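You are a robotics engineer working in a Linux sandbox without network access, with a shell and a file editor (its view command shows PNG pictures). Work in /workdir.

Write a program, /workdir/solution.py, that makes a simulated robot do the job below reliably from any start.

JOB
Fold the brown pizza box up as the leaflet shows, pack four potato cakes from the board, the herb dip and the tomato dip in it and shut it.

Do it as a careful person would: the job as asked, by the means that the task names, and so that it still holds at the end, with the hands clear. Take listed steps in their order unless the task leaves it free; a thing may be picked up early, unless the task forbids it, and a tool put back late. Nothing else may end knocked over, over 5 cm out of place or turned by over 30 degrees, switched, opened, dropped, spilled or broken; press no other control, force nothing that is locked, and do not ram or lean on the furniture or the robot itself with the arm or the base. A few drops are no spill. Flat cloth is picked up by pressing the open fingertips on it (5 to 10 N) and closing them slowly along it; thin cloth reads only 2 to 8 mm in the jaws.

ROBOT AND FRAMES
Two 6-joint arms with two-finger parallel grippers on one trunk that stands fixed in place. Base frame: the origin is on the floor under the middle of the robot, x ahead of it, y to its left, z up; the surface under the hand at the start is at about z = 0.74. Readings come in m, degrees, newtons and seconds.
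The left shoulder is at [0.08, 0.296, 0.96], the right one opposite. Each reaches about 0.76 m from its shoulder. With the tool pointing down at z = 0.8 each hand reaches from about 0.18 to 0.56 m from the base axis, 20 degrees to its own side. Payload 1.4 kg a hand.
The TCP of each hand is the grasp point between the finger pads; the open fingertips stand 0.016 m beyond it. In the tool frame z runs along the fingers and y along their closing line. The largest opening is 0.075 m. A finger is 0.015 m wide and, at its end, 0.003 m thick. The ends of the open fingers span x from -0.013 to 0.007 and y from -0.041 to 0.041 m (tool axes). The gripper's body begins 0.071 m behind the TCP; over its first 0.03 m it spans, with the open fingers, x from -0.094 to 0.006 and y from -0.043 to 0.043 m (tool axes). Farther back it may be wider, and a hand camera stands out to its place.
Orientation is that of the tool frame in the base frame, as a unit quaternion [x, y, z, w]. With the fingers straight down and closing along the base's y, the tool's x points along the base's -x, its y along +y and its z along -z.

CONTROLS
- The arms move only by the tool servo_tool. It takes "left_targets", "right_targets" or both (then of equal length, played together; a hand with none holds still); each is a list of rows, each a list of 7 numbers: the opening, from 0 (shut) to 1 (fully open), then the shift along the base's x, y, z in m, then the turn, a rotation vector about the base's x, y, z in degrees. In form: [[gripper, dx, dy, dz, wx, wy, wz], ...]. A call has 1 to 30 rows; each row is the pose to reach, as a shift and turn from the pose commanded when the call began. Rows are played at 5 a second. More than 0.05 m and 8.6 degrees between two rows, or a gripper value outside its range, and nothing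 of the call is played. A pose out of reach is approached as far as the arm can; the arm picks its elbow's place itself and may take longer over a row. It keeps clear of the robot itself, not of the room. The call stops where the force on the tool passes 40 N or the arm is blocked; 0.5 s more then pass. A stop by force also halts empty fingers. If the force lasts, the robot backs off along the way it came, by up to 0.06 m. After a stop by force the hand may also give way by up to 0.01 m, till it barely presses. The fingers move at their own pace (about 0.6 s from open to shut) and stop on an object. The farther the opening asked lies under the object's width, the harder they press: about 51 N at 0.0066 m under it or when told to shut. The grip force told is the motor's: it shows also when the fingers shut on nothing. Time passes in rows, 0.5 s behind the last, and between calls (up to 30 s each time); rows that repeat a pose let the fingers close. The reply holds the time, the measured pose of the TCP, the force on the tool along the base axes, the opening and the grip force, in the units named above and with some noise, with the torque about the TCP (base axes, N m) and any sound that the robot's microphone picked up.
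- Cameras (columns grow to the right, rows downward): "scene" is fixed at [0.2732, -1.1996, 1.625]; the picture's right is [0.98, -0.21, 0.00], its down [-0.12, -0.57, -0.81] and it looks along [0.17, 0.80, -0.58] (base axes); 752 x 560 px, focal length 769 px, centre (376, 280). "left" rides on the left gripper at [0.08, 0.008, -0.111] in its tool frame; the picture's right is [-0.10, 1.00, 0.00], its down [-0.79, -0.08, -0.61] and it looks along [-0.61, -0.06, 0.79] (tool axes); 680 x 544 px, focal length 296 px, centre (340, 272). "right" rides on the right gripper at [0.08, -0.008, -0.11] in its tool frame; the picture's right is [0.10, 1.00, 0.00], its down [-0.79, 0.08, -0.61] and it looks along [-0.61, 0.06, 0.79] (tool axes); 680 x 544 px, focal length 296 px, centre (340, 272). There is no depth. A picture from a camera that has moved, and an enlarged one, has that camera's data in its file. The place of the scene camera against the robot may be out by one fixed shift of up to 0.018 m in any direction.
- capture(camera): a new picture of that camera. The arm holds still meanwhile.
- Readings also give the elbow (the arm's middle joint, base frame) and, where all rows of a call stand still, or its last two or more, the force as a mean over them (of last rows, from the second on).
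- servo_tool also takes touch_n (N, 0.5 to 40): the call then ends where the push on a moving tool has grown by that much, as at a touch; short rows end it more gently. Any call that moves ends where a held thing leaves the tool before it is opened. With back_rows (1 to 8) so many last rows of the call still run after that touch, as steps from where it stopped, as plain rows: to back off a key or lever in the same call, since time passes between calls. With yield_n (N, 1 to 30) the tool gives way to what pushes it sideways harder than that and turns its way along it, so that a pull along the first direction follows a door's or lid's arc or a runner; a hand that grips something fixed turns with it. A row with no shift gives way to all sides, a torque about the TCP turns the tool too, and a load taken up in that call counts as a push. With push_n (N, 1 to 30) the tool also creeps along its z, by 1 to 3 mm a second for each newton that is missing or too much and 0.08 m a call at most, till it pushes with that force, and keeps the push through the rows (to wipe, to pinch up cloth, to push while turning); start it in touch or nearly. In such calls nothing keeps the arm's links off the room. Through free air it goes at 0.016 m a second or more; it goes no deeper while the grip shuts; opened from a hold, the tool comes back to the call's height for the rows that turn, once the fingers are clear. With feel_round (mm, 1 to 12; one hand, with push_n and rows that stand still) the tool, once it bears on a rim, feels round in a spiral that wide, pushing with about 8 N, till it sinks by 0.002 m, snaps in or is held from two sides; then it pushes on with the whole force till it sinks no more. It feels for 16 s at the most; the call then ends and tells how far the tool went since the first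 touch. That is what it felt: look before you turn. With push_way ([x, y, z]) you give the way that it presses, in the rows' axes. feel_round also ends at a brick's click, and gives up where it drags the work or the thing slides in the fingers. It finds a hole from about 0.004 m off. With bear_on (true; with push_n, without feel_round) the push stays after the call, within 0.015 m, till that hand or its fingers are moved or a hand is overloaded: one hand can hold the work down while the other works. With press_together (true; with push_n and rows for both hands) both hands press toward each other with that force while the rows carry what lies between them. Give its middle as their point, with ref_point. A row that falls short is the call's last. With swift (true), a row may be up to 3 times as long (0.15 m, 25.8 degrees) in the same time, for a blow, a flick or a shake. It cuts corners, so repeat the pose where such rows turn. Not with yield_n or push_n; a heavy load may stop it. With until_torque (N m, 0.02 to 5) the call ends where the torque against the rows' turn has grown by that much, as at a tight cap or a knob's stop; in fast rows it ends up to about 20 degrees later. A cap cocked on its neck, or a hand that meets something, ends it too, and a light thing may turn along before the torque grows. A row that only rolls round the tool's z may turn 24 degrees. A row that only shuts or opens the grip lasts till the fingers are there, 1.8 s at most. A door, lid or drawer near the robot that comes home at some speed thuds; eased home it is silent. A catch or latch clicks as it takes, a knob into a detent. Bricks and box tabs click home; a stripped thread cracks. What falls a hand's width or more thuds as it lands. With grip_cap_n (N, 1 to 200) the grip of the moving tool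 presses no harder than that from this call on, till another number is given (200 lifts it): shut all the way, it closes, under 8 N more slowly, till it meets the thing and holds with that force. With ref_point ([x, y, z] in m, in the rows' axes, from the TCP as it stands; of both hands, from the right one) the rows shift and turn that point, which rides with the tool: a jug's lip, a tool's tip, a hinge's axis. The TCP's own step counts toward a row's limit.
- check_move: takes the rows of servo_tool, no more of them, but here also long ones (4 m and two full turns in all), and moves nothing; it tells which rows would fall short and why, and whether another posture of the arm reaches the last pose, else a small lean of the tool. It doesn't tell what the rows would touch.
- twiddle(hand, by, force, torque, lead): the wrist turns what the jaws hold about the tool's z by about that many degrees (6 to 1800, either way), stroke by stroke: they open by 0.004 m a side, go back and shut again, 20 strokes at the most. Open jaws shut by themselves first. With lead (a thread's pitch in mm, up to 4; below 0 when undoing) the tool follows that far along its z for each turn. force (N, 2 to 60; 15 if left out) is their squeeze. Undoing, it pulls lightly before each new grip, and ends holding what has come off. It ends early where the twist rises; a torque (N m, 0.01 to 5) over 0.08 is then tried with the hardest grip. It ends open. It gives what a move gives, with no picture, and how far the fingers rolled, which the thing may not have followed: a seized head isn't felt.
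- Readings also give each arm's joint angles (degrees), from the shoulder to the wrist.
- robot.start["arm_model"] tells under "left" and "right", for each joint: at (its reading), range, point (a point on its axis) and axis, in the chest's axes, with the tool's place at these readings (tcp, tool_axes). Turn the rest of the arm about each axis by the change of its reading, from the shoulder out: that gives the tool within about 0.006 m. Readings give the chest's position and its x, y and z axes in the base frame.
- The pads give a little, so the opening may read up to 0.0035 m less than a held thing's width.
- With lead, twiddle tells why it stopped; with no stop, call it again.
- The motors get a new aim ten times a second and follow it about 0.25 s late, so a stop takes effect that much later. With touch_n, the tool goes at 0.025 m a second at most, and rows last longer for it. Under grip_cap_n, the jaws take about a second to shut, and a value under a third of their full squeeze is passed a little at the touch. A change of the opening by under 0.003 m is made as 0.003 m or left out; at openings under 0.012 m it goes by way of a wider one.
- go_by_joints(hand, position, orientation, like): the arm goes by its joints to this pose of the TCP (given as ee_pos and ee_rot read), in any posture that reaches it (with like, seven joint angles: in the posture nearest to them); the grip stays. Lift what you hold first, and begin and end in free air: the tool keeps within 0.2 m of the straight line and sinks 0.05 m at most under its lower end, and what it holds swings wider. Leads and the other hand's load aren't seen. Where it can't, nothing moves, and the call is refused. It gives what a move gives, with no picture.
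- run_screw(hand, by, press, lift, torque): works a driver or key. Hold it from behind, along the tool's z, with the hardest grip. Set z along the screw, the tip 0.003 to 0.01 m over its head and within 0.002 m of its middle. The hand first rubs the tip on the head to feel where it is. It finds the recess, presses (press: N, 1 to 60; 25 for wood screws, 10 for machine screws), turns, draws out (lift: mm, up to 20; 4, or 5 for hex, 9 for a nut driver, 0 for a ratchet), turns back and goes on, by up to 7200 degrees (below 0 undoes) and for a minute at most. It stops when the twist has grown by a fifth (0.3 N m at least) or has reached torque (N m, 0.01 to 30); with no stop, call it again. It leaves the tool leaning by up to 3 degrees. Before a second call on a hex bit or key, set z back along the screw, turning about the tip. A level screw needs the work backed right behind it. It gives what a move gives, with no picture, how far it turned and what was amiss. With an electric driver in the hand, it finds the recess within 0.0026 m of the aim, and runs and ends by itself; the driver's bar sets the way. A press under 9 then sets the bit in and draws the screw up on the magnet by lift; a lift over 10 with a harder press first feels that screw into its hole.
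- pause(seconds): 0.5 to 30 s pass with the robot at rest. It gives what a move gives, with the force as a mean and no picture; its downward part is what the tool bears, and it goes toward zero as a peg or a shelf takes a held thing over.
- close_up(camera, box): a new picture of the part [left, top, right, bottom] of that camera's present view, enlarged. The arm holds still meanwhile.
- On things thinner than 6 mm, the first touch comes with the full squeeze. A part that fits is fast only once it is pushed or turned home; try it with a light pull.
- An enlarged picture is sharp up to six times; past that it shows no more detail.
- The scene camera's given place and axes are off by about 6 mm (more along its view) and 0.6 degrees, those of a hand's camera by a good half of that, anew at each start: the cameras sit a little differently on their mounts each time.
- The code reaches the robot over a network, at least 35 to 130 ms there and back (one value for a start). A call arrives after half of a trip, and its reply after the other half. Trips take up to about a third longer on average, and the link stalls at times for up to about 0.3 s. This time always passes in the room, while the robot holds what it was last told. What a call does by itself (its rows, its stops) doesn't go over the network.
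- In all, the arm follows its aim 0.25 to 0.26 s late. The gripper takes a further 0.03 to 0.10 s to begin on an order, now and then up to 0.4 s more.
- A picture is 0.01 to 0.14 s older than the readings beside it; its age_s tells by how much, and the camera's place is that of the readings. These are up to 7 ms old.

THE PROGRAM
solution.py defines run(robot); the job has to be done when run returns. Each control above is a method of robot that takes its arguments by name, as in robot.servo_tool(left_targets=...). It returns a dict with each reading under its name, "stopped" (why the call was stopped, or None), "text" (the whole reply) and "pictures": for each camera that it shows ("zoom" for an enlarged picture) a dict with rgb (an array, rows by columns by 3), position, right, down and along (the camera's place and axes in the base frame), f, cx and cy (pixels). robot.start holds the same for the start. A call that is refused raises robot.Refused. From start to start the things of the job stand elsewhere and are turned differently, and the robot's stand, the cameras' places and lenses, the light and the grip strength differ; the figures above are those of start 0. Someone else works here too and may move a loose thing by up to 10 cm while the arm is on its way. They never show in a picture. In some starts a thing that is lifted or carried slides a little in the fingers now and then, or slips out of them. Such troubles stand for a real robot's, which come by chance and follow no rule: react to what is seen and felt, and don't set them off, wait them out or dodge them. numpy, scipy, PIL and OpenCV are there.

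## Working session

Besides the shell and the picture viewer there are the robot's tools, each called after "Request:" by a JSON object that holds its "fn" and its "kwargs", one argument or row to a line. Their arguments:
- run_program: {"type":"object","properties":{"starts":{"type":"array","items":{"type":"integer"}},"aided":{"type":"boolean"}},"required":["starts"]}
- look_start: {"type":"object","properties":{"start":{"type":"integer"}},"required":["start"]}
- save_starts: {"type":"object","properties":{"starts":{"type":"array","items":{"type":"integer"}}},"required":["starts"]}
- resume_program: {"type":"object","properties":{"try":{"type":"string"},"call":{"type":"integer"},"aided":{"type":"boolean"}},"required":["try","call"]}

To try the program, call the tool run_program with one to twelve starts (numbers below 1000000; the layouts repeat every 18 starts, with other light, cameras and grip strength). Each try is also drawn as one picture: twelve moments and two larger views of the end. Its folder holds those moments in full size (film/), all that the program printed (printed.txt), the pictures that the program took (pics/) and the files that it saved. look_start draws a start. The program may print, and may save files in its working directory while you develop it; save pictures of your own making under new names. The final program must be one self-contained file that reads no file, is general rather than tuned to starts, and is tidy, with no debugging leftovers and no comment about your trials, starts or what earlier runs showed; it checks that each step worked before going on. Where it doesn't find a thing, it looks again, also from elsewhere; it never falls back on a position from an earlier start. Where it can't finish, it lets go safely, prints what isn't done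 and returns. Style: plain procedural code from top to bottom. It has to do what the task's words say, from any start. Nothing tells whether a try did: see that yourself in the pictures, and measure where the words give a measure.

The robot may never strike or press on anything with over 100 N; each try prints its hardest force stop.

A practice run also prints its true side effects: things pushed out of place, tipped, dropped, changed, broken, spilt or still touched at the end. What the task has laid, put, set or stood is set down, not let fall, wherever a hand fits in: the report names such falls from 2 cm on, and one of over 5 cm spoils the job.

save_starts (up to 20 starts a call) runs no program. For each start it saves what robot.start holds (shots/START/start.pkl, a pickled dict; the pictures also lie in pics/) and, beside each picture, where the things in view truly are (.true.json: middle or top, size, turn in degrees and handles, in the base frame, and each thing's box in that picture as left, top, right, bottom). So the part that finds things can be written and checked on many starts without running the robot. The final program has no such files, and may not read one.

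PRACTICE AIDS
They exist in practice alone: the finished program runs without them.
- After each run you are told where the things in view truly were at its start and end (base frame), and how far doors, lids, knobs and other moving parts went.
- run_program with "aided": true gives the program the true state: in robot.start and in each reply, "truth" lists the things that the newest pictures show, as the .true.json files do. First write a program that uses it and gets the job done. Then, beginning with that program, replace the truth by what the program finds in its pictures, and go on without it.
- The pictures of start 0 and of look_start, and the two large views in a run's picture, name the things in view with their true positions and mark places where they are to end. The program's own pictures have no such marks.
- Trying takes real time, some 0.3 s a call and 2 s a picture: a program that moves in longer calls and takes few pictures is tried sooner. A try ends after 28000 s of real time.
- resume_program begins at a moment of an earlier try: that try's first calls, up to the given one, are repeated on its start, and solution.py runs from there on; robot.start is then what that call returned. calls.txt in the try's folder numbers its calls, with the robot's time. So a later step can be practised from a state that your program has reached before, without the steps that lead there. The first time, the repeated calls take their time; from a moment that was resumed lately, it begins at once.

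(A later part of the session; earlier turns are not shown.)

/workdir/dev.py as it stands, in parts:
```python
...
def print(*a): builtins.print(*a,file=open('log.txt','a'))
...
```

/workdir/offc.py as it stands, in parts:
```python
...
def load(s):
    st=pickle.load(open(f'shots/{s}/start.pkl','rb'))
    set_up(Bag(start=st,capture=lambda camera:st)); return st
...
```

```bash
cd /workdir && cat see.py look.py
```

```text
# ---------------------------------------------------------------- the box as a set of hinged panels

def both_halves(half):
    return half + [(-x, y) for x, y in half[::-1]]


def mirrored(outline, sx=-1, sy=1):
    return [(sx * x, sy * y) for x, y in outline[::sx * sy]]


HALF = .0015
SIDE = [(.0965, -.0985), (.1476, -.0985), (.1476, .0995), (.0965, .0995)]
EAR = [(.100, -.1585), (.136, -.1585), (.146, -.139), (.146, -.098), (.100, -.098)]
WING = [(.092, .161), (.1003, .1627), (.108, .168), (.120, .182), (.135, .208), (.135, .324), (.092, .341)]
# Name: (panel it hangs on, a point of its crease, the way it points when flat, outline). The box's +x is its near side, +y its lid.
PANELS = {
    'base': (None, (0, 0), (0, 0), both_halves([(.0965, -.1015), (.0965, .1015)])),
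    'near side': ('base', (.0965, 0), (1, 0), SIDE),
    'far side': ('base', (-.0965, 0), (-1, 0), mirrored(SIDE)),
    'near front ear': ('near side', (0, -.0982), (0, -1), EAR),
    'far front ear': ('far side', (0, -.0982), (0, -1), mirrored(EAR)),
    'near back ear': ('near side', (0, .0982), (0, 1), mirrored(EAR, 1, -1)),
    'far back ear': ('far side', (0, .0982), (0, 1), mirrored(EAR, -1, -1)),
    'front wall': ('base', (0, -.1015), (0, -1), both_halves([(.098, -.1525), (.098, -.1015)])),
    'wall top': ('front wall', (0, -.1525), (0, -1), both_halves([(.0945, -.1594), (.0945, -.1525)])),
    'inner wall': ('wall top', (0, -.1594), (0, -1), both_halves([(.0915, -.2096), (.0945, -.1594)])),
    'back wall': ('base', (0, .1015), (0, 1), both_halves([(.0965, .1015), (.0965, .155)])),
    'lid': ('back wall', (0, .155), (0, 1), both_halves([(.092, .155), (.092, .347)])),
    'near wing': ('lid', (.092, 0), (1, 0), WING),
    'far wing': ('lid', (-.092, 0), (-1, 0), mirrored(WING)),
    'flap': ('lid', (0, .347), (0, 1), both_halves([(.087, .347), (.075, .390)])),
}
NAMES = list(PANELS)
CORNERS = [np.array([(x, y, z) for x, y in PANELS[n][3] for z in (-HALF, HALF)]) for n in NAMES]


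def outline_samples():
    """Points along all panels' edges: panel number, place and outward direction."""
    rows = []
    for i, name in enumerate(NAMES):
        outline = np.array(PANELS[name][3])
        for a, b in zip(outline, np.roll(outline, -1, 0)):
            length = np.linalg.norm(b - a)
            t, count = (b - a) / length, int((length - .004) / .005) + 1
            for s in (np.arange(count) - (count - 1) / 2) * .005 + length / 2:
                x, y = a + t * s
                on_tab = y < -.209 and .032 < abs(x) < .074
                if length > .008 and not on_tab:
                    rows.append([i, x, y, 0, t[1], -t[0], 0])
    rows = np.array(rows)
    return rows[:, 0].astype(int), rows[:, 1:4], rows[:, 4:7]


SAMPLE_PANEL, SAMPLE_AT, SAMPLE_OUT = outline_samples()


def new_box(x, y, yaw, angles=None):
    return Bag(c=np.array([x, y, TABLE]), yaw=yaw, B=rot(UP, yaw), angle=dict(angles or dict.fromkeys(NAMES[1:], 0)))


def panel_frames(box):
    frames = {'base': (box.B, box.c + UP * HALF)}
    for name in NAMES[1:]:
        parent, pivot, out, _ = PANELS[name]
        Q, pivot, (R, t) = rot([out[1], -out[0], 0], box.angle[name]), np.r_[pivot, 0], frames[parent]
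        frames[name] = R @ Q, t + R @ (pivot - Q @ pivot)
    return np.array([R for R, t in frames.values()]), np.array([t for R, t in frames.values()])


def panel_corners(box):
    return [corners @ R.T + t for corners, R, t in zip(CORNERS, *panel_frames(box))]


# ---------------------------------------------------------------- pictures

GRID = .004
MAP_X, MAP_Y = np.arange(.08, .8, GRID), np.arange(-.85, .5, GRID)
FINGER = np.array([(x, y, z) for x, back, z in ((.012, .008, .022), (-.012, .008, .022), (.012, .028, -.06), (-.05, .028, -.06)) for y in (-.004, back)])
PALM = np.array([(x, y * side, z) for x, y, z in ((.008, .046, -.068), (-.05, .046, -.068), (.008, .04, -.14)) for side in (-1, 1)])


def camera_pose(view, model, mount):
    a = W.arm[view.camera]
    p, R = forward(model, view.q)[:2]
    return p + R @ (a.camera_p + mount[:3]), R @ Rot.from_rotvec(mount[3:]).as_matrix() @ a.camera_R


def project(view, points):
    d = (points - view.p) @ view.R
    return view.centre + view.f * d[..., :2] / np.maximum(d[..., 2:], .02)


def on_plane(view, pixel, z):
    ray = view.R @ np.r_[(pixel - view.centre) / view.f, 1]
    return view.p + ray * (z - view.p[2]) / ray[2]


def fill(shape, polygons):
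    mask = np.zeros(shape, np.uint8)
    for points in polygons:
        cv2.fillConvexPoly(mask, cv2.convexHull(np.round((points - .5) * 16).astype(np.int32)), 1, shift=4)
    return mask


def sample(image, pixels):
    return map_coordinates(image, [pixels[..., 1] - .5, pixels[..., 0] - .5], order=1)


def picture_pose(picture):
    return np.array(picture['position']), Rot.from_matrix(np.column_stack([picture['right'], picture['down'], picture['along']])).as_matrix()


def take_view(camera):
    """A new picture, with its camera's pose as well as that is known and a mask of what the gripper leaves free."""
    picture = W.robot.capture(camera=camera)['pictures'][camera]
    view = Bag(camera=camera, rgb=picture['rgb'], f=picture['f'], centre=np.array([picture['cx'], picture['cy']]))
    view.p, view.R = picture_pose(picture)
    view.free = np.ones(view.rgb.shape[:2], np.float32)
    if camera in HANDS:
        a = W.arm[camera]
        R = view.R @ a.camera_R.T
        p = view.p - R @ a.camera_p
        view.q = inverse(a.told, p, R, read_joints(camera), slack=10)[0] - .08 * a.slip
        gripper = [PALM] + [(FINGER + [0, width(camera) / 2, 0]) * [1, side, 1] for side in (-1, 1)]
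        view.free -= fill(view.free.shape, [project(view, points @ R.T + p) for points in gripper])
        view.p, view.R = camera_pose(view, a.true, a.mount)
    return view


def from_above(view, image, z=TABLE, xs=MAP_X, ys=MAP_Y):
    points = np.stack(np.meshgrid(xs, ys, [z], indexing='ij'), -1)[:, :, 0]
    return sample(image, project(view, points)) * ((points - view.p) @ view.R[:, 2] > .05)


def table_colour(views):
    """Gains that make the table grey: it is the coolest large patch of the work area."""
    colours = np.vstack([np.stack([from_above(v, v.rgb[..., k] * v.free)[MAP_X > .36] for k in range(3)], -1).reshape(-1, 3) for v in views])
    colours = colours[(colours.min(1) > 70) & (colours.max(1) < 250)]
    warmth = (colours[:, 0] - colours[:, 2]) / colours.sum(1)
    grey = np.median(colours[abs(warmth - np.percentile(warmth, 15)) < .01], 0)
    return (grey.mean() / grey).astype(np.float32)


def develop(view):
    """Add the view's warmth, and its evidence for card: 1 card, -1 something else, 0 unknown."""
    rgb = view.rgb.astype(np.float32)
    rgb[..., 0] = np.maximum(rgb[..., 0], (rgb[..., 0] > 247) * (1.8 * rgb[..., 1] - .8 * rgb[..., 2]))  # red burns out first on bright card
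    rgb = cv2.GaussianBlur(rgb, (0, 0), .8) * W.gain[view.camera]
    view.light = rgb.mean(-1)
    view.warmth = (rgb[..., 0] - rgb[..., 2]) / (3 * view.light + 20)
    view.green = (rgb[..., 1] - (rgb[..., 0] + rgb[..., 2]) / 2) / (3 * view.light + 20)
    view.card = np.clip((view.warmth - .1) / .025, -1, 1) * np.clip((view.light - 15) / 30, 0, 1) * view.free
    view.card[view.warmth > .3] = 0
    return view


# ---------------------------------------------------------------- fitting the box to pictures

def search(views, box, distance, turns):
    """The pose near the given one at which the box's shadow, cast from the cameras, covers the most card."""
    best, half, reach = (-np.inf, box), 125, int(distance / GRID)
    centre = (box.c[:2] - [MAP_X[0], MAP_Y[0]]) / GRID
    maps = [cv2.warpAffine(from_above(v, v.card), np.array([[1, 0, half + reach - centre[1]], [0, 1, half + reach - centre[0]]]),
                           (2 * (half + reach) + 1,) * 2) for v in views]
    for turn in turns:
        corners, score = panel_corners(new_box(*box.c[:2], box.yaw + turn, box.angle)), 0
        for view, evidence in zip(views, maps):
            cast = [view.p + (P - view.p) * (view.p[2] - TABLE) / np.maximum(view.p[2] - P[:, 2:], .03) for P in corners]
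            shadow = fill((2 * half + 1,) * 2, [(P - box.c)[:, 1::-1] / GRID + half + .5 for P in cast])
            score = score + cv2.matchTemplate(evidence, shadow.astype(np.float32), cv2.TM_CCORR)
        shifts = (np.moveaxis(np.indices(score.shape), 0, -1) - reach) * GRID
        score = score - 1000 * np.linalg.norm(shifts, axis=-1) - abs(turn)
        k = np.unravel_index(score.argmax(), score.shape)
        if score[k] > best[0]:
            best = score[k], new_box(*(box.c[:2] + shifts[k]), box.yaw + turn, box.angle)
    return best[1]


def silhouette(view, box):
    return fill(view.free.shape, [project(view, P) for P in panel_corners(box)])


def find_edges(view, box, reach):
    """Pair points of the model's silhouette with the nearest edge of the card in the picture."""
    R, t = (v[SAMPLE_PANEL] for v in panel_frames(box))
    P, out, face = (R @ SAMPLE_AT[..., None])[..., 0] + t, (R @ SAMPLE_OUT[..., None])[..., 0], R[:, :, 2]
    middle = project(view, P)
    along = project(view, P + 1e-4 * np.cross(face, out)) - middle
    normal = along[:, ::-1] * [1, -1] / (np.linalg.norm(along, axis=1, keepdims=True) + 1e-12)
    normal *= np.sign(((project(view, P + 1e-4 * out) - middle) * normal).sum(1))[:, None]
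    side = np.sign(((project(view, P + 1e-4 * face) - middle) * normal).sum(1)) * HALF
    pixel, depth = project(view, P + face * side[:, None]), (P - view.p) @ view.R[:, 2]
    mask, usable = silhouette(view, box), depth > .05
    for gap in (2 + .002 * view.f / np.maximum(depth, .05), 3 + .005 * view.f / np.maximum(depth, .05)):
        beyond = pixel + normal * gap[:, None]
        usable &= (sample(mask, beyond) == 0) & (sample(view.free, beyond) == 1)
    i = np.flatnonzero(usable & (sample(view.free, pixel - 4 * normal) == 1))
    steps = np.arange(-reach - 4, reach + 4.1, .5)
    line = pixel[i, None] + normal[i, None] * steps[:, None]
    warmth, free = sample(view.warmth, line), sample(view.free, line)
    inside, outside, slope = warmth[:, :-16], warmth[:, 16:], warmth[:, 6:-10] - warmth[:, 10:-6]
    fits = (inside > .1) & (outside < .11) & (inside - outside > .04) & (free[:, 16:] == 1)
    score = np.where(fits, slope, 0) / (1 + (steps[8:-8] / reach) ** 2)
    k, r = score[:, 1:-1].argmax(1) + 1, np.arange(len(i))
    a, b, c = slope[r, k - 1], slope[r, k], slope[r, k + 1]
    found = steps[8:-8][k] + .25 * np.clip((a - c) / np.minimum(a - 2 * b + c, -1e-6), -2, 2)
    good = score[r, k] > .015
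    j = i[good]
    return Bag(panel=SAMPLE_PANEL[j], at=SAMPLE_AT[j] + np.outer(side[j], UP), normal=normal[j], pixel=pixel[j] + normal[j] * found[good, None], tried=SAMPLE_PANEL[i])


def fit(views, box, camera_spread, box_spread, reaches):
    """Adjust the box's pose and crease angles and the cameras, each within its spread, till the silhouettes lie on the card's edges."""
    def varied(x):
        moved = [Bag(**{**vars(v), 'p': v.p + y[:3], 'R': Rot.from_rotvec(y[3:]).as_matrix() @ v.R}) for v, y in zip(views, x[17:].reshape(-1, 6))]
        return moved, new_box(*(box.c[:2] + x[:2]), box.yaw + x[2], {n: box.angle[n] + d for n, d in zip(NAMES[1:], x[3:])})

    def misses(x):
        moved, trial = varied(x)
        R, t = panel_frames(trial)
        return np.concatenate([((project(v, (R[e.panel] @ e.at[..., None])[..., 0] + t[e.panel]) - e.pixel) * e.normal).sum(1) for v, e in zip(moved, edges)])

    spread = np.r_[box_spread, np.tile(np.repeat(camera_spread, 3), len(views))]
    basis = np.diag(spread)[:, spread > 0]
    u = np.zeros(basis.shape[1])
    for reach in reaches:
        moved, trial = varied(basis @ u)
        edges = [find_edges(v, trial, reach) for v in moved]
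        e = misses(basis @ u)
        J = np.column_stack([(misses(basis @ u + 1e-4 * b) - e) / 1e-4 for b in basis.T])
        step = np.zeros(len(u))
        for width_px in np.geomspace(reach, reach / 4, 6):
            weight = 1 / (1 + ((e + J @ step) / width_px) ** 2) ** 2 / 2
            information = J.T @ (J * weight[:, None]) + np.eye(len(u))
            step = -np.linalg.solve(information, J.T @ (weight * e) + u)
        u += step
    moved, trial = varied(basis @ u)
    return Bag(views=moved, box=trial, covariance=basis @ np.linalg.inv(information) @ basis.T, edges=edges,
               tried=np.concatenate([e.tried for e in edges]), hits=np.concatenate([e.panel for e in edges])[abs(misses(basis @ u)) < 1.5])


def reshaped(box, angles):
    return new_box(*box.c[:2], box.yaw, {**box.angle, **angles})


def scan_angle(views, box, name):
    """The box with the angle of this crease at which its silhouettes cover the most card; the lid takes the back wall along."""
    shapes = [{'back wall': min(a, 86), 'lid': max(0, a - 86)} for a in range(0, 184, 4)] if name == 'lid' else [{name: a} for a in range(-4, 125, 4)]
    return max((reshaped(box, shape) for shape in shapes),
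               key=lambda trial: sum(v.card[silhouette(v, trial) > 0].sum() for v in views) - 2 * abs(trial.angle[name] - box.angle[name]))


def fit_box(views, box, worked, distance, turn):
    """The box near the given state, of which the worked creases' angles are only guessed. If it fits badly, the raised ones are doubted too."""
    def refined(start, loose):
        found = fit(views, start, [.0012, .004], np.r_[.01, .01, 3, [15 if name in loose else 2 for name in NAMES[1:]]], (14, 7, 4, 2.5))
        found.loose, found.share = loose, len(found.hits) / max(1, len(found.tried))
        found.merit = 2 * len(found.hits) - len(found.tried) - sum(abs(found.box.angle[name] - box.angle[name]) for name in loose) / 20
        return found

    placed = search(views, scan_angle(views, box, 'lid') if 'lid' in worked else box, distance, np.arange(-turn, turn + 1, 3))
    best = refined(placed, [*worked, *['back wall'] * ('lid' in worked)])
    for name in [*worked, *(n for n in NAMES[1:] if n not in worked and box.angle[n] > 8)]:
        if name in worked or .3 < best.share < .77:
            scanned = scan_angle(views, best.box if best.share > .77 else reshaped(placed, {n: best.box.angle[n] for n in best.loose}), name)
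            other = max((refined(reshaped(scanned, {name: scanned.angle[name] + d}), [*{*best.loose, name}]) for d in (0, -12, 12)), key=lambda f: f.merit)
            best = other if other.merit > best.merit + 30 * (name not in worked) else best
    best.sure = len(best.hits) > 60 and best.share > .7 and all(sum(best.hits == i) + 4 >= .35 * sum(best.tried == i) for i in map(NAMES.index, worked))
    best.angles = {name: best.box.angle[name] for name in best.loose if best.sure}
    return best


# ---------------------------------------------------------------- the table's edge and the food

FINE_X, FINE_Y = np.arange(.15, .8, .002), np.arange(-.45, .5, .002)


def table_edge(views):
    grey = sum(from_above(v, (abs(v.warmth) < .03) * (v.light > 60) * v.free) for v in views)
    other = sum(from_above(v, (v.warmth > .04) * (v.card < 0) * v.free) for v in views)
    share = ((grey - other) / (grey + other + 1))[:, (MAP_Y > -.7) & (MAP_Y < .3)].mean(1)
    return MAP_X[np.argmax(np.cumsum(-share)[MAP_X < .45])] + GRID


def find_food(view, floor, least_steep=.6):
    """The cakes and dips in the view, taken to stand at this height; a dip is a coloured ring round a white label."""
    r = np.hypot(*np.mgrid[-17:18, -17:18]) * .002
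    band = lambda inner, outer: ((r >= inner) & (r < outer)) / ((r >= inner) & (r < outer)).sum()
    disc, ring, found = band(0, .026) - .5 * band(.028, .033), band(.018, .023) - band(0, .014), []
    for kind, colour, height, shape in (('cake', (view.warmth > .24) & (view.green > -.07), .014, disc), ('tomato dip', view.green < -.07, .026, ring),
                                        ('herb dip', (view.green > .05) & (view.warmth > -.03), .026, ring)):
        score = cv2.filter2D(from_above(view, colour * view.free, floor + height, FINE_X, FINE_Y), -1, shape)
        while score.max() > .55:
            i, j = np.unravel_index(score.argmax(), score.shape)
            near = np.hypot(FINE_X[:, None] - FINE_X[i], FINE_Y - FINE_Y[j]) < .035
            weight = np.maximum(score - .9 * score[i, j], 0) * near
            at = np.array([weight.sum(1) @ FINE_X / weight.sum(), weight.sum(0) @ FINE_Y / weight.sum(), floor])
            steep = unit(view.p - at)[2]
            if steep > least_steep:
                found.append(Bag(kind=kind, at=at, worth=score[i, j] * steep))
            score[near] = 0
    return found


def merge_food(found):
    kept = []
    for item in sorted(found, key=lambda f: -f.worth):
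        if all(np.linalg.norm(item.at[:2] - k.at[:2]) > .035 for k in kept):
            kept.append(item)
    return kept


# ---------------------------------------------------------------- calibrating the arms on the flat blank

def camera_from_blank(view, box):
    """Where the camera truly stood against the flat blank, with the covariance of that."""
    seen = search([view], box, .06, np.arange(-12, 13, 3))
    Q = box.B @ seen.B.T
    view = Bag(**{**vars(view), 'p': box.c + Q @ (view.p - seen.c), 'R': Q @ view.R})
    return fit([view], box, [.03, .1], np.zeros(17), (24, 16, 8, 4, 2.5))


def calibrate(views, box):
    """Find each arm's errors and its camera's mount, and the blank's pose, from views of the flat blank."""
    def misses(u):
        x = u * spread
        Q, centre, out = rot(UP, x[-1]), box.c + np.r_[x[-3:-1], 0], []
        arms = {h: (corrected(W.arm[h].told, y[:11]), y[11:]) for h, y in zip(HANDS, x[:-3].reshape(2, -1))}
        for f in fits:
            p, R = camera_pose(f.view, *arms[f.view.camera])
            out.append(f.whiten @ np.r_[Q.T @ (p - centre) + box.c - f.view.p, rotvec(Q.T @ R @ f.view.R.T)])
        return np.r_[np.ravel(out), u - usual / spread]

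    fits = [f for f in (camera_from_blank(v, box) for v in views) if len(f.hits) > max(60, .6 * len(f.tried))]
    for f in fits:
        f.view = f.views[0]
        f.whiten = np.linalg.inv(np.linalg.cholesky(f.covariance[17:, 17:] / 2 + np.diag([.0007] * 3 + [.003] * 3) ** 2))
    spread = np.r_[np.tile([1.5] * 6 + [.009, .005, .003, .006, .008] + [.003] * 3 + [.006] * 3, 2), .05, .05, 10]
    usual = np.r_[np.tile([0, .8] + [0] * 6 + [.002, 0, -.012] + [0] * 6, 2), 0, 0, 0]
    u = usual / spread
    for limit in (12, 6, np.inf):
        if min(sum(f.view.camera == h for f in fits) for h in HANDS) < 5:
            return None
        u = least_squares(misses, u, loss='soft_l1', f_scale=1.5, max_nfev=12).x
        off = np.linalg.norm(misses(u)[:-len(u)].reshape(-1, 6), axis=1)
        fits = [f for f, e in zip(fits, off) if e < limit]
    x = u * spread
    for h, y in zip(HANDS, x[:-3].reshape(2, -1)):
        a = W.arm[h]
        a.true, a.mount = corrected(a.told, y[:11]), y[11:]
        a.p, a.R = forward(a.true, a.q)[:2]
        print('cal', h[0], y[:6].round(1), (y[6:9] * 1000).round(), np.degrees(y[9:11]).round(1), (y[11:14] * 1000).round(1), len(fits), off.mean().round(1))  #DEV
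    for view in views:
        view.p, view.R = camera_pose(view, W.arm[view.camera].true, W.arm[view.camera].mount)
    return new_box(*(box.c[:2] + x[-3:-1]), box.yaw + x[-1])


# ---------------------------------------------------------------- looking round

DOWN = tool(-UP, np.array([0, 1., 0]))
PARKED = {'left': np.array([.3, .36, .94]), 'right': np.array([.24, -.55, .94])}
# Fingertip x, y, z, then the bearing that the fingers lean towards, their lean and the hand's roll.
SURVEY = {
    'left': [(.42, .15, .86, -90, 20, 0), (.34, -.05, .86, -45, 40, -45), (.3, -.12, .88, -90, 40, 45), (.38, -.15, .88, 0, 40, -45),
             (.34, -.05, .86, 0, 40, -135), (.42, -.08, .88, -90, 20, -135), (.34, 0, .87, -135, 40, -90), (.36, .1, .88, 0, 0, -70),
             (.47, .1, .88, -20, 10, 0), (.42, .12, .86, -45, 40, -45)],
    'right': [(.38, -.5, .86, 90, 20, -45), (.38, -.5, .88, 45, 40, 45), (.4, -.4, .86, -45, 30, 90), (.3, -.15, .9, -45, 40, 135), (.4, -.2, .87, 0, 0, 70),
              (.38, -.35, .86, 180, 20, 0), (.4, -.3, .86, 0, 30, -45), (.32, -.08, .86, 0, 0, -45), (.38, -.2, .87, 90, 35, -90)]}


def posture(bearing, tilt, roll):
    return rot(np.cross(rot(UP, bearing)[:, 0], UP), tilt) @ rot(UP, roll) @ DOWN


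def on_box(x, y, z=0):
    return W.box.c + W.box.B @ [x, y, z]


def upright(h, point, roll=0, easy=.44):
    """The hand rolled so far from the arm's own direction, and upright unless it has to lean forward to reach the point."""
    offset = (point - W.arm[h].foot)[:2]
    return posture(heading(offset), np.clip((np.linalg.norm(offset) - easy) / .0035, 0, 38), heading(offset) + roll)


def rise(h, height):
    """Lift the hand till both fingertips are this far above the table, leaning it outward if the wrist needs that."""
    a = W.arm[h]
    lowest = min((a.p + a.R @ tip(a.g, finger))[2] for finger in (-1, 1))
    if lowest < TABLE + height - .005:
        goal = a.p + a.R @ tip() + UP * (TABLE + height - lowest)
        turns = (rot(np.cross(goal - a.foot, UP), outward) @ a.R for outward in range(0, 60, 4))
        move(h, way(goal, next((R for R in turns if room(h, goal, R) > 1), a.R), push=0 * UP))


def park(h):
    if np.linalg.norm(W.arm[h].p - PARKED[h]) > .05:
        rise(h, .1)
        travel(h, PARKED[h], posture(0, 0, -50 if h == 'right' else 0), 0)


def look_down(h, over, facing, height=.13):
    """A view from about above this point, the camera facing that way."""
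    foot = W.arm[h].foot * [1, 1, 0]
    offset = (over + facing * .08 - foot) * [1, 1, 0]
    point = foot + unit(offset) * np.clip(np.linalg.norm(offset), .22, .52) + UP * (TABLE + height)
    rise(h, .08)
    travel(h, point, upright(h, point, np.clip(wrap(heading(facing) - heading(offset)), -108, 108), .42), 0)
    return develop(take_view(h))


def observe(y=0, worked=(), h='right', far=False):
    """Look at the box from two sides, about this far along it, and update its pose and the worked creases' angles."""
    for distance, turn, height in ((.04, 9, .13), (.15, 39, .15), (.15, 39, .13), (.2, 60, .18))[far:]:
        way_on = 1 if y > .1 or h == 'left' else -1
        stations = [(on_box(0, y - .12 * way_on), W.box.B[:, 1] * way_on), (on_box(.09, y), -W.box.B[:, 0])]
        stations.sort(key=lambda station: station[1] @ W.arm[h].R[:, 0])
        found = fit_box([look_down(h, *station, height) for station in stations], W.box, worked, distance, turn)
        W.box = reshaped(found.box, {**W.box.angle, **found.angles})
        seen(found, found.angles)  #DEV
        if found.sure:
            return
    raise Failed('the box is not seen in the shape it should have')


def survey():
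    """Look at the flat blank from all round: this calibrates the arms and finds the blank and the table's edge."""
    for attempt in range(3):
        views = []
        for h in HANDS:
            park(h)
        before = take_view('scene')
        for h in HANDS:
            for x, y, z, *turn in SURVEY[h]:
                travel(h, np.array([x, y, z]), posture(*turn), 0)
                views.append(take_view(h))
            park(h)
        after = take_view('scene')
        W.gain = {camera: table_colour([v for v in views + [after] if v.camera == camera]) for camera in (*HANDS, 'scene')}
        rough = search([develop(v) for v in views], new_box(.47, -.2, 180), .2, np.arange(-75, 76, 5))
        first, last = (search([develop(v)], rough, .14, np.arange(-30, 31, 2)) for v in (before, after))
        undisturbed = np.linalg.norm(first.c - last.c) < .009 and abs(first.yaw - last.yaw) < 3
        W.box = calibrate(views, rough) if undisturbed else None
        if W.box:
            W.edge = table_edge(views)
            return
    raise Failed('the flat box is not found')
```

```bash
cd /workdir && cat lid.py pack.py; cat lg.sh lg2.sh
```

```text
# ---------------------------------------------------------------- the lid

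def pull_lid():
    """Pinch the lid's near wing and draw the lid up, far enough for its end to stay off the table."""
    def pose(wall, lid, **k):
        a, t = np.radians([wall, wall + lid])
        point = on_box(.092, .1015 + .0535 * np.cos(a) + .075 * np.cos(t) - .02 * np.sin(t), HALF + .0535 * np.sin(a) + .075 * np.sin(t) + .02 * np.cos(t))
        return way(point, rot(across, (wall + lid) * .65 - 15) @ R, **k)

    h, across = 'right', W.box.B[:, 0]
    R = easier(h, on_box(.092, .23, .02), tool(-UP, across))
    start = pose(W.box.angle['back wall'], W.box.angle['lid'])
    reach_over(h, start.at, start.R, .04, height=.08)
    move(h, way(start.at + UP * .04, start.R, .5), start, way(n=1), way(g=0, n=6), grip_cap_n=30)
    rp('pinch', h)  #DEV
    move(h, *[pose(a, min(a * .5, 8 + a * .22), push=rot(across, a) @ UP * np.interp(a, (0, 17, 60), (0, 2, 3.5))) for a in np.linspace(W.box.angle['back wall'], 42, 10)], way(n=3))
    rp('pulled', h)  #DEV
    move(h, *[pose(a, a * .2, push=0 * UP) for a in np.linspace(42, 21, 4)], way(g=.5, n=3), way(pose(21, 0).at + UP * .12))
    W.box.angle['back wall'] = 10


def behind_lid(y, z, tilt, ahead=0, down=0):
    """The right hand's shut fingertips at this place of the box's middle plane, pointing to its front and pushing ahead and down."""
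    back, point = W.box.B[:, 1], on_box(0, y, z)
    turns = [rot(back, 25) @ hand_turn(-back, 1, 0, t) for t in range(tilt, 8, -2)]
    return way(point, next((R for R in turns if room('right', point, R) > 2), turns[-1]), 0, -ahead * back - down * UP, step=.012)


def sweep(*path):
    move('right', *[behind_lid(*stage) for stage in path], way(n=1))
    rp('sweep', 'right')  #DEV


def get_behind_lid():
    """Bring the right hand round the lid's end and push the lid up till the back wall is nearly upright."""
    a = np.radians(W.box.angle['back wall'])
    end, z = .1015 + .2455 * np.cos(a), np.clip(.2455 * np.sin(a) - .05, .024, .08)
    start = behind_lid(min(.42, end + .11), .19, 20)
    travel('right', start.at, start.R, 0)
    if W.box.angle['back wall'] < 65:
        sweep((end + .08, z + .03, 35), (end + .04, z, 50), (end - .02, z, 55), (max(.18, end - .07), .09, 55, 1))
    sweep((.17, .09, 55, 2))


def lift_lid():
    """While the left hand holds the box down, the right creases the back wall upright."""
    hold_down('left', on_box(0, 0), 10)
    if W.box.angle['back wall'] < 12:
        pull_lid()
        rise('right', .16)
    get_behind_lid()
    sweep((.12, .09, 55, 3), *[(.1, .09, 55, 3)] * 8)
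    sweep((.2, .1, 55), (.36, .1, 40), (.42, .16, 20))
    move('left', way(push=0 * UP, n=3), way(on_box(0, -.03, .11)))


def raise_lid(x, y):
    for attempt in range(3):
        place_box(x, y, .1, .008)
        try_to(lift_lid)
        observe(0, ['lid'], 'left')
        if W.box.angle['back wall'] > 20:
            return park('right')
    raise Failed('the back wall does not stay up')


def fork(y, z, tilt, w, ahead=0, up=0):
    """The left hand astride the front wall, its inner fingertip at this place of the box's middle plane."""
    slant = np.clip((radius('left', on_box(0, -.08)) - .44) / .004, 0, 25)
    return front_pose((-.1015 - y, z - HALF), tilt, w, (-ahead, up), 0, slant)


def close_lid():
    """The right hand brings the lid down; the left steadies the front wall, then leads the flap in behind it like a shoehorn."""
    half_shut = W.box.angle['lid'] > 25
    start = fork(-.15, .11, 30, .04) if half_shut else fork(-.078, .11, 0, .04)
    reach_over('left', start.at, start.R, .04, start.ref, .01)
    move('left', start, way(n=2))
    if half_shut:
        move('left', fork(-.103, .075, 45, .04))
    else:
        move('left', fork(-.078, .034, 0, .04), way(n=1), way(g=0, n=5), grip_cap_n=35)
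        rp('pinch', 'left')  #DEV
        if not .006 < width('left') < .02:
            raise Hitch('the front wall is not between the fingers')
    get_behind_lid()
    sweep((.15, .1, 55, 2), (.1, .11, 55, 2), (.068, .105, 50, 2, 1))
    move('left', *[fork(-.083, .037, 0, .03), fork(-.083, .044, 30, .035)] * (not half_shut), fork(-.083, .047, 55, .04), way(n=1))
    rp('fork', 'left')  #DEV
    sweep((.035, .105, 40, 1, 1), (0, .102, 30, 0, 1))
    move('left', fork(-.085, .045, 42, .035, 1), way(n=1), fork(-.087, .043, 30, .035, 1), way(n=1), fork(-.0885, .042, 20, .035, 1), way(n=1))
    rp('steep', 'left')  #DEV
    sweep((-.02, .1, 30, 0, 4), (-.02, .085, 30, 0, 7), (-.02, .075, 30, 0, 10))
    move('left', fork(-.103, .075, 20, .035, -1, 2), fork(-.15, .11, 30, .035))
    sweep(*[(-.02, .056, 25, 0, 10)] * 6)
    sweep((-.02, .056, 25), (-.02, .08, 25), (.05, .14, 35), (.2, .15, 35))


def shut_lid():
    for attempt in range(4):
        try_to(close_lid)
        observe(-.16, ['lid'], 'left')
        if W.box.angle['back wall'] + W.box.angle['lid'] > 174:
            return
    raise Failed('the lid does not stay shut')


# ---------------------------------------------------------------- packing

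BOARD, FLOOR = TABLE + .008, TABLE + .003
ORDERED = {'cake': 4, 'herb dip': 1, 'tomato dip': 1}
# Places in the box, filled from the back to the front.
SLOTS = [(x, y) for y in (.056, .002, -.052) for x in (-.032, .04)]


def packing_place():
    """Where the box is clear of the board and of the table's edge, with all of its floor in the left hand's reach."""
    for x in np.arange(.39, .325, -.01):
        aside = [(f.at[1], max(0, abs(f.at[0] - x) - .1)) for f in W.food]
        y = min([-.085] + [food - .103 - np.sqrt(.068 ** 2 - gap ** 2) for food, gap in aside if gap < .068])
        if radius('left', np.array([x + .032, y - .056, 0])) < .585 or x < W.edge + .06:
            break
    return x, y


def in_box(point):
    return W.box.B.T @ (point - W.box.c)


def is_inside(point):
    return abs(in_box(point)[:2]).max() < .095


def food_in(view, least_steep=.6):
    return [f for floor in (BOARD, FLOOR) for f in find_food(view, floor, least_steep) if is_inside(f.at) == (floor == FLOOR)]


def slot_of(item):
    return next((slot for slot in SLOTS if np.linalg.norm(in_box(item.at)[:2] - slot) < .016), None)


def take_stock():
    """Look for the food in the box and round it, from more places as long as some is missing."""
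    found, put_in = [], [Bag(kind=f.kind, at=f.at, worth=0) for f in W.food if is_inside(f.at)]
    stations = [(on_box(0, -.09), -90), (on_box(.1, -.02), 0), ((.3, .16), 0), ((.46, .26), -90), ((.42, .3), 0), ((.45, .03), 0), ((.25, .3), -90), ((.3, .05), 45), ((.45, .15), 45)]
    for k, (over, facing) in enumerate(stations):
        found += food_in(look_down('left', np.r_[over[:2], TABLE], rot(UP, facing)[:, 0]))
        W.food = [f for kind, count in ORDERED.items() for f in [f for f in merge_food(found + put_in) if f.kind == kind][:count]]
        if k and sum(f.worth > 0 for f in W.food) == len(SLOTS):
            break
    print('stock', k, *[f'{f.kind[0]}{sq((in_box(f.at)[:2] * 1000).round().astype(int))}:{f.worth*100:.0f}' for f in W.food]);save()  #DEV
    if len(W.food) < len(SLOTS):
        raise Failed('some of the food is not found')


def slant_for(point):
    """How far the left hand has to lean outward to reach the point with its elbow still well bent; a stretched arm is unsteady."""
    return np.clip((radius('left', point) - .464 + .14 * (point[2] - TABLE)) / .0042, 12, 46)


def over(point, height, bearing, slant, **more):
    """The left hand above the point, pointing towards the bearing with its camera side down."""
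    point = point + UP * height
    return way(point, posture(bearing, max(slant, slant_for(point)), bearing), **more)


def holds_food():
    return W.arm['left'].g == 0 and .036 < width('left') < .056


def pick(item, bearing, slant):
    """Look at the item from above and from close by, and take it gently."""
    opening = .064 if is_inside(item.at) else .075
    for height in (.1, .04):
        goal = over(item.at, height, bearing, slant, g=opening / .075)
        if height > .05:
            travel('left', goal.at, goal.R, goal.g)
        else:
            move('left', goal, way(n=2))
        view = develop(take_view('left'))
        seen_here = [f for f in food_in(view, .42) if f.kind == item.kind and np.linalg.norm((f.at - item.at)[:2]) < (.04 if height > .05 else .012)]
        food_seen(view, item, seen_here)  #DEV
        if not seen_here:
            raise Hitch(f'the {item.kind} is not where it was')
        item.at = seen_here[0].at
    if not is_inside(item.at) and cv2.pointPolygonTest(W.board, item.at[:2].tolist(), True) < -.035:
        item.at[2] = FLOOR
    move('left', over(item.at, .04, bearing, slant), over(item.at, .007, bearing, slant, step=.012), way(n=2), way(g=0, n=9), grip_cap_n=3.5)
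    rp('grip', 'left')  #DEV
    if not holds_food():
        raise Hitch(f'the {item.kind} is not in the fingers')


def set_down(point, bearing, slant):
    """Lower the held item a little short of the point, slide it there and let it go."""
    short = point - rot(UP, bearing)[:, 0] * .008
    move('left', over(short, .08, bearing, slant), over(short, .013, bearing, slant, step=.012), way(n=1), holding=True)
    rp('short', 'left')  #DEV
    move('left', over(point, .008, bearing, slant, n=3), way(n=2), holding=True)
    rp('down', 'left')  #DEV
    move('left', way(g=(width('left') + .011) / .075, n=4), over(point, .1, bearing, slant, step=.018), way(g=1, n=3))


def transfer(item, slot):
    target, foot = on_box(*slot, FLOOR - TABLE), W.arm['left'].foot
    place_bearing = heading(W.box.B[:, 1]) + 18
    pick_bearing = place_bearing if is_inside(item.at) else heading(item.at - foot)
    pick_slant = max(slant_for(item.at), slant_for(target))
    place_slant = max(slant_for(target), pick_slant - 8)
    pick(item, pick_bearing, pick_slant)
    try:
        move('left', over(item.at, .08, pick_bearing, pick_slant, step=.018), over(target, .08, place_bearing, place_slant), way(n=2), holding=True)
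        found = fit_box([develop(take_view('left'))], W.box, (), .12, 21)
        seen(found, ())  #DEV
        if found.sure and np.linalg.norm(found.box.c - W.box.c) > .012:
            raise Hitch('the box has been moved')
        set_down(target, place_bearing, place_slant)
    except Hitch:
        if holds_food():
            rise('left', .085)
            set_down(item.at, pick_bearing, pick_slant)
        raise
    item.at = target
    view = develop(take_view('left'))
    placed = [f for f in food_in(view) if f.kind == item.kind and slot_of(f) == slot]
    food_seen(view, item, placed)  #DEV
    if not placed:
        raise Hitch(f'the {item.kind} is not in its place')
    item.at = placed[0].at


def pack():
    (x, y), fresh = W.packing_place, False
    for attempt in range(16):
        if not fresh:
            observe(0, ['lid'], 'left')
            if np.linalg.norm(W.box.c[:2] - (x, y)) > .02 or abs(wrap(W.box.yaw - 181)) > 6:
                place_box(x, y, .1, .008)
                park('right')
            take_stock()
        loose = [f for f in W.food if slot_of(f) is None]
        if not loose and not fresh:
            return
        if loose:
            slot = next(s for s in SLOTS if s not in map(slot_of, W.food))
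            item = min(loose, key=lambda f: radius('left', f.at) - is_inside(f.at))
        fresh = bool(loose) and try_to(transfer, item, slot)
    raise Failed('the food cannot be packed')
#!/bin/bash
# lg.sh run [from] [to]: compact log
sed -E 's/ see/ s/; s/ [lr][bf]e=[0-9-]*//g; s/ wt=[0-9]*//; s/stopped in row/row/; s/ \(hand on something.*//; s/ \(the readings.*//; s/; the commanded.*//; s/the force on the tool passed its limit at//; s/ [lr]s=(88|89|90)//g; s/ iw=(9[5-9]|10.)//; s/ fw=(89|90)//' runs/$1*/log.txt | grep -v "EXTRA \['row" | cut -c1-${W:-120} | sed -n "${2:-1},${3:-300}p"
#!/bin/bash
# lg2.sh run_start : very compact: angle progress + events
python3 - "$@" <<'P'
import sys,re,glob
for d in sorted(glob.glob(f'runs/{sys.argv[1]}*/log.txt')):
    print('==',d.split('/')[1]);out=[]
    for l in open(d):
        l=l.strip()
        m=re.match(r'(\d+) see(\d+) @(\S+) d(\S+) (\d+)/(\d+)(.*)\|(.*)',l)
        if m:
            e=[abs(float(x)) for x in m[4].split(',')];tr=dict(x.split('=') for x in m[8].split() if '=' in x)
            s=''
            for x in m[7].split():
                k,v=x.split('=');t=tr.get({'ns':'rs','fs':'ls','nw':'rlw','f':'lf'}.get(k,'llw' if k=='fw' and 'rlw' in tr and 'fw' not in tr else k))
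                s+=x+(f'({t})' if t and abs(int(t)-int(v))>5 else '')+' '
            if max(e[:2])>4 or e[2]>1.5 or int(m[5])<.72*int(m[6]): s+=f'[{m[2]}:{m[4]} {m[5]}/{m[6]}]'
            out.append(s.strip() or '.')
        elif l.startswith('MARK'): out.append('|'+l.split()[-2]+'\n')
        elif 'EXTRA' in l: out.append('' if 'stopped in row' in l else '{'+l[l.index('[')+2:][:40]+'}')
        elif l.startswith(('cal','FAILED','Not done','The box')): pass
        else: out.append('<'+re.sub(r'stopped in | \(hand on.*|; the comm.*|the force on the tool passed its limit at|the arm was |would fall short.*\(| hand','',l)[:95]+'>')
    print(' '.join(out))
P
```

```bash
cd /workdir && ls runs/101_start14 | head -80 | tr '\n' ' '; echo; W=200 ./lg.sh 101_start14 | tail -25; echo; W=260 ./lg.sh 101_start7 | tail -16
```

```text
calls.txt film film.png log.txt pics printed.txt see111.jpg see127.jpg see143.jpg see159.jpg see173.jpg see189.jpg see203.jpg see221.jpg see239.jpg see253.jpg see271.jpg see295.jpg see311.jpg see335.jpg see351.jpg see369.jpg see385.jpg see403.jpg see419.jpg see437.jpg see453.jpg see471.jpg see489.jpg see505.jpg see524.jpg see530.jpg see536.jpg see542.jpg see95.jpg solution.py st111.pkl st127.pkl st143.pkl st159.pkl st173.pkl st189.pkl st203.pkl st221.pkl st239.pkl st253.pkl st271.pkl st295.pkl st311.pkl st335.pkl st351.pkl st369.pkl st385.pkl st403.pkl st419.pkl st437.pkl st453.pkl st471.pkl st489.pkl st505.pkl st524.pkl st530.pkl st536.pkl st542.pkl st79.pkl st95.pkl vw111.pkl vw127.pkl vw143.pkl vw159.pkl vw173.pkl vw189.pkl vw203.pkl vw221.pkl vw239.pkl vw253.pkl vw271.pkl vw295.pkl vw311.pkl vw335.pkl 
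297 s203 @405,-292,180 d1,1,0.1 241/265 | 
326 s221 @414,-294,180 d1,1,0.2 233/260 ns=19 | rs=17
357 s239 @421,-295,181 d0,1,-0.6 233/258 ns=31 | rs=32
375 s253 @405,-292,181 d1,0,-0.5 231/262 | rs=32
405 s271 @408,-292,181 d1,0,-0.5 240/258 ns=68 | rs=68
440 s295 @430,-295,180 d1,1,0.1 290/304 ns=77 | rs=78
465 s311 @396,-289,181 d1,0,-0.3 238/259 | rs=78
499 s335 @419,-290,181 d1,2,-0.7 294/304 ns=81 | rs=82
524 s351 @378,-290,181 d0,1,-0.1 244/266 | rs=82
556 s369 @369,-289,181 d2,1,0.2 233/251 fs=11 | ls=11 rs=81
581 s385 @379,-291,181 d1,1,-0.5 241/263 | ls=11 rs=82
612 s403 @360,-291,181 d1,1,-0.4 217/237 fs=29 | ls=30 rs=81
637 s419 @377,-291,181 d1,1,-0.7 236/261 | ls=30 rs=82
668 s437 @360,-291,180 d2,1,0.2 218/238 fs=44 | ls=45 rs=81
693 s453 @379,-291,180 d1,2,0.0 244/262 | ls=44 rs=82
733 s471 @390,-297,181 d2,1,-0.6 258/304 fs=88 | rs=81
MARK folding the sides up 471 733
764 s489 @396,-317,195 d2,1,-0.1 166/186 fs=71 ns=81 ffe=-12 | ls=70 rs=81
789 s505 @379,-290,181 d1,1,-0.2 239/275 | ls=71 rs=82
821 s524 @418,-330,172 d-141,-53,-102.3 1/269 | ls=85 rs=81
828 s530 @517,-313,131 d-42,-36,-143.4 13/299 | ls=85 rs=81
836 s536 @640,-263,97 d81,13,-176.8 49/226 | ls=85 rs=81
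844 s542 @710,-262,96 d151,15,-177.9 155/363 | ls=85 rs=81
FAILED the box is not sn in the shape it should have
Not done: folding the ears in, folding the front wall, folding the lid, packing, shutting the box (the box is not sn in the shape it should have).

754 s507 @392,-276,179 d2,1,-0.7 285/289 fbe=81 | rs=81
776 s523 @425,-282,181 d1,-1,0.1 239/261 | ls=87 rs=81
803 s539 @428,-281,179 d3,-1,0.3 193/212 nfe=90 | ls=87 rs=82
831 s557 @429,-278,182 d1,0,0.3 314/322 nbe=84 | ls=87 rs=82
MARK folding the ears in 557 831
849 s571 @391,-278,182 d3,1,0.2 200/212 | ls=87 rs=82
897 s616 @390,-280,182 d3,-1,0.2 182/195 fw=33 iw=36 | fw=37 ls=87 rs=82
921 s632 @393,-197,181 d3,1,-0.1 185/199 | fw=36 ls=87 rs=82
962 s672 @393,-191,182 d2,0,0.3 77/141 |
966   slack l 53,-93,26 53,-103,26 z -38,-1,-93 w9 g8 F -1,1,3 b 1,1
968 EXTRA ['heard: click, click']
HITCH roll_front right hand would fall short: row 6 (row 6: the arm would meet the other arm; short by 0.01 m and 0.0 degrees; no clear posture reaches the last pose f
HITCH fold_front left hand would fall short: row 1, 2, 3, 4, 5, 6, 7, 8, 9, 10, 11, 12, 13, 14, 15, 16 (row 1: the arm would meet the other arm; short by 0.025 m and 2
FAILED left hand would fall short: row 1, 2, 3, 4, 5, 6 (row 1: the arm would meet the other arm; short by 0.014 m and 5.0 degrees; no clear posture reaches the last pose from here; it does with the tool turned by [-14.0, 0.0, -4.0] degrees about the base axes
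Not done: folding the front wall, folding the lid, packing, shutting the box (left hand would fall short: row 1, 2, 3, 4, 5, 6 (row 1: the arm would meet the other arm; short by 0.014 m and 5.0 degrees; no clear posture reaches the last pose from here; it does
HITCH park left hand would fall short: row 1, 2, 3, 4, 5, 6, 7, 8, 9, 10, 11, 12, 13, 14, 15, 16 (row 1: the arm would meet the other arm; short by 0.026 m and 2
```

```bash
cd /workdir && W=260 ./lg.sh 101_start10 | tail -32; echo; W=260 ./lg.sh 101_start16 | tail -32
```

```text
291 s209 @406,-294,178 d0,-1,-0.3 244/252 | rs=38
320 s227 @413,-295,179 d0,-1,-0.2 248/253 ns=65 | rs=65
354 s251 @427,-296,179 d1,0,-0.3 291/298 ns=79 | rs=79
378 s267 @400,-291,181 d0,0,-0.5 251/257 | rs=79
411 s291 @414,-292,181 d0,1,0.0 282/297 ns=82 | rs=83
434 s307 @380,-291,181 d0,0,-0.5 254/260 | rs=83
465 s325 @370,-290,182 d1,1,0.1 225/237 fs=11 | ls=11 rs=82
488 s341 @381,-293,181 d0,0,0.2 250/256 | ls=11 rs=83
519 s359 @365,-293,181 d0,1,-0.7 217/234 fs=28 | ls=30 rs=82
542 s375 @380,-293,181 d0,0,-0.7 246/254 | ls=30 rs=83
573 s393 @368,-293,181 d0,1,-0.8 223/238 fs=43 | ls=44 rs=82
596 s409 @380,-294,181 d0,1,0.1 250/256 | ls=44 rs=83
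635 s427 @394,-298,181 d1,0,-0.4 274/297 fs=89 | rs=82
MARK folding the sides up 427 635
664 s445 @408,-303,187 d1,0,-0.0 219/237 ffe=86 | rs=82
688 s461 @382,-292,181 d0,0,-0.4 224/245 | rs=83
711 s477 @390,-287,178 d1,1,-0.1 278/288 fbe=77 | rs=83
733 s493 @400,-293,181 d0,-1,-0.2 244/259 | rs=83
759 s509 @405,-292,178 d1,0,-0.7 193/200 nfe=89 | rs=83
788 s527 @405,-287,182 d-1,0,-0.6 310/326 nbe=81 | rs=83
MARK folding the ears in 527 788
808 s541 @388,-288,182 d1,1,-0.1 199/208 | rs=83
855 s585 @389,-289,182 d1,0,-0.1 184/195 fw=37 iw=35 | fw=39 ls=87 rs=83
879 s601 @389,-206,181 d2,2,-0.6 183/194 | fw=38 ls=87 rs=83
922 s645 @385,-201,182 d1,2,-0.2 88/164 |
927   slack l 55,-94,23 55,-104,23 z -37,0,-93 w9 g4 F 0,0,1 b 0,3
942   slack l 52,-95,22 52,-105,22 z -37,0,-93 w10 g0 F -1,0,0 b 0,6
HITCH roll_front row 6 (right hand): the arm was blocked
HITCH fold_front left hand would fall short: row 1, 2, 3, 4, 5, 6, 7, 8, 9, 10, 11, 12, 13, 14, 15, 16, 17 (row 1: the arm would meet the other arm; short by 0.006 m a
FAILED left hand would fall short: row 2, 3, 4, 5, 6 (row 2: the arm would meet the other arm; short by 0.015 m and 6.0 degrees; no clear posture reaches the last pose from here; it does with the tool turned by [-14.0, -1.0, -4.0] degrees about the base axes)
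Not done: folding the front wall, folding the lid, packing, shutting the box (left hand would fall short: row 2, 3, 4, 5, 6 (row 2: the arm would meet the other arm; short by 0.015 m and 6.0 degrees; no clear posture reaches the last pose from here; it does wi
HITCH park left hand would fall short: row 1, 2, 3, 4, 5, 6, 7, 8, 9, 10, 11, 12, 13, 14, 15, 16, 17 (row 1: the arm would meet the other arm; short by 0.005 m a

733 s477 @381,-298,181 d1,0,0.1 228/248 | rs=83
757 s493 @384,-296,180 d2,1,-1.2 271/280 fbe=83 | rs=83
776 s507 @401,-301,181 d1,1,-0.5 255/262 | rs=83
801 s523 @404,-306,178 d2,-1,0.2 190/196 nfe=87 | rs=84
833 s541 @401,-307,180 d0,0,-0.0 309/318 nbe=84 | rs=84
MARK folding the ears in 541 833
882 s585 @403,-308,181 d3,-1,-0.7 190/199 fw=37 iw=34 | fw=39 rs=84
908 s601 @389,-213,181 d3,1,-0.4 177/190 | fw=39 rs=84
948 s638 @388,-212,181 d3,2,-0.4 85/156 | fw=91
954   slack l 54,-95,21 53,-104,21 z -38,1,-92 w9 g5 F -1,3,5 b 1,3
968   slack l 53,-95,19 53,-105,19 z -38,1,-92 w10 g0 F 4,-6,1 b 2,3
982   slack l 59,-94,5 58,-104,5 z -36,0,-93 w10 g1 F 0,1,-3 b 3,1
HITCH roll_front right hand would fall short: row 5, 6 (row 5: the arm would meet the other arm; short by 0.013 m and 0.0 degrees; another posture of the arm reaches t
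1012 s702 @388,-211,180 d2,2,-0.2 304/311 fw=92 iw=51 |
1045 s735 @388,-211,181 d2,2,0.2 76/145 |
1050   slack l 54,-95,21 54,-104,21 z -37,1,-93 w10 g0 F -2,5,1 b 3,2
1064   slack l 58,-94,14 58,-104,14 z -35,1,-94 w10 g1 F 2,-2,-2 b 4,1
1078   slack l 59,-94,16 59,-104,16 z -35,0,-94 w10 g0 F -2,3,-2 b 5,2
HITCH roll_front right hand would fall short: row 5, 6 (row 5: the arm would meet the other arm; short by 0.004 m and 0.0 degrees; another posture of the arm reaches t
1108 s799 @386,-208,179 d2,2,-0.1 298/305 fw=93 iw=56 |
1141 s832 @386,-206,179 d2,3,0.0 82/158 |
1145   slack l 56,-94,21 56,-104,21 z -37,1,-93 w10 g0 F -3,5,0 b 2,3
1160   slack l 58,-94,16 58,-104,16 z -36,1,-93 w10 g0 F 0,0,-3 b 3,3
1174   slack l 58,-94,15 58,-104,15 z -35,1,-94 w10 g0 F 1,-3,-3 b 4,1
1199 s888 @384,-206,178 d3,2,-1.0 297/303 fw=93 iw=50 |
1232 s921 @384,-204,179 d2,3,0.4 84/159 |
1237   slack l 56,-94,20 56,-103,20 z -37,1,-93 w10 g0 F -3,4,1 b 2,2
1251   slack l 58,-94,14 58,-104,14 z -35,1,-94 w10 g1 F -1,-1,-2 b 3,2
1265   slack l 57,-94,14 57,-104,14 z -35,1,-94 w10 g0 F 1,-1,-2 b 4,1
1290 s977 @383,-204,177 d2,2,-0.9 296/302 fw=92 iw=52 |
FAILED the front wall does not click home
Not done: folding the front wall, folding the lid, packing, shutting the box (the front wall does not click home).
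```

```bash
cd /workdir && grep -c click runs/101_start*/calls.txt runs/101_start*/log.txt; sed -n '625,665p' runs/101_start16/calls.txt | cut -c1-220; python - <<'P'
import pickle,types
for f in ['101_start16/vw638','101_start16/vw702','101_start10/vw645','101_start7/vw672']:
    d=pickle.load(open(f'runs/{f}.pkl','rb'))
    print(f,[(t['name'][16:],round(t['now'])) for t in d[5] if 'now' in t])
print(d[5][3])
P
```

```text
runs/101_start10/calls.txt:0
runs/101_start14/calls.txt:0
runs/101_start16/calls.txt:0
runs/101_start7/calls.txt:0
runs/101_start8/calls.txt:0
runs/101_start9/calls.txt:0
runs/101_start10/log.txt:0
runs/101_start14/log.txt:0
runs/101_start16/log.txt:2
runs/101_start7/log.txt:1
runs/101_start8/log.txt:1
runs/101_start9/log.txt:1
625 934.1 s servo_tool
626 934.1 s check_move
627 935.3 s servo_tool
628 935.4 s check_move
629 936.5 s servo_tool
630 936.6 s check_move
631 937.6 s servo_tool
632 937.6 s check_move
633 942.3 s servo_tool
634 942.4 s check_move
635 944.4 s servo_tool
636 944.5 s check_move
637 948.0 s servo_tool
638 948.1 s capture
639 948.2 s check_move
640 951.0 s servo_tool
641 951.1 s check_move
642 953.8 s servo_tool
643 953.9 s check_move
644 955.7 s servo_tool
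645 955.8 s check_move
646 957.6 s servo_tool
647 957.6 s check_move
648 959.4 s servo_tool
649 959.5 s check_move
650 961.5 s servo_tool
651 961.6 s check_move
652 963.6 s servo_tool
653 963.6 s check_move
654 966.2 s servo_tool
655 966.3 s check_move
656 967.7 s servo_tool
657 967.8 s check_move
658 969.6 s servo_tool
659 969.7 s check_move
660 971.5 s servo_tool
661 971.5 s check_move
662 973.3 s servo_tool
663 973.5 s check_move
664 975.5 s servo_tool
665 975.5 s check_move
101_start16/vw638 [('right front ear', 90), ('wall top', 58), ('inner wall', 122), ('front wall', 91), ('left front ear', 90), ('right side', 88), ('left side', 88), ('right back ear', 88)]
101_start16/vw702 [('wall top', 92), ('front wall', 89), ('inner wall', 88), ('right front ear', 90), ('left front ear', 90), ('right side', 90), ('left side', 90)]
101_start10/vw645 [('inner wall', 121), ('front wall', 90), ('wall top', 58), ('left front ear', 90), ('right side', 88), ('left side', 88), ('left back ear', 87), ('back wall', 0)]
101_start7/vw672 [('right front ear', 90), ('inner wall', 121), ('wall top', 58), ('front wall', 90), ('left front ear', 90), ('right side', 88), ('left side', 88), ('left back ear', 87)]
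{'name': 'potato cake', 'centre': [0.503, 0.211, 0.758], 'size': [0.05, 0.05, 0.021], 'yaw': 28.0, 'tilt': 0, 'foot_top_z': [0.748, 0.769]}
```

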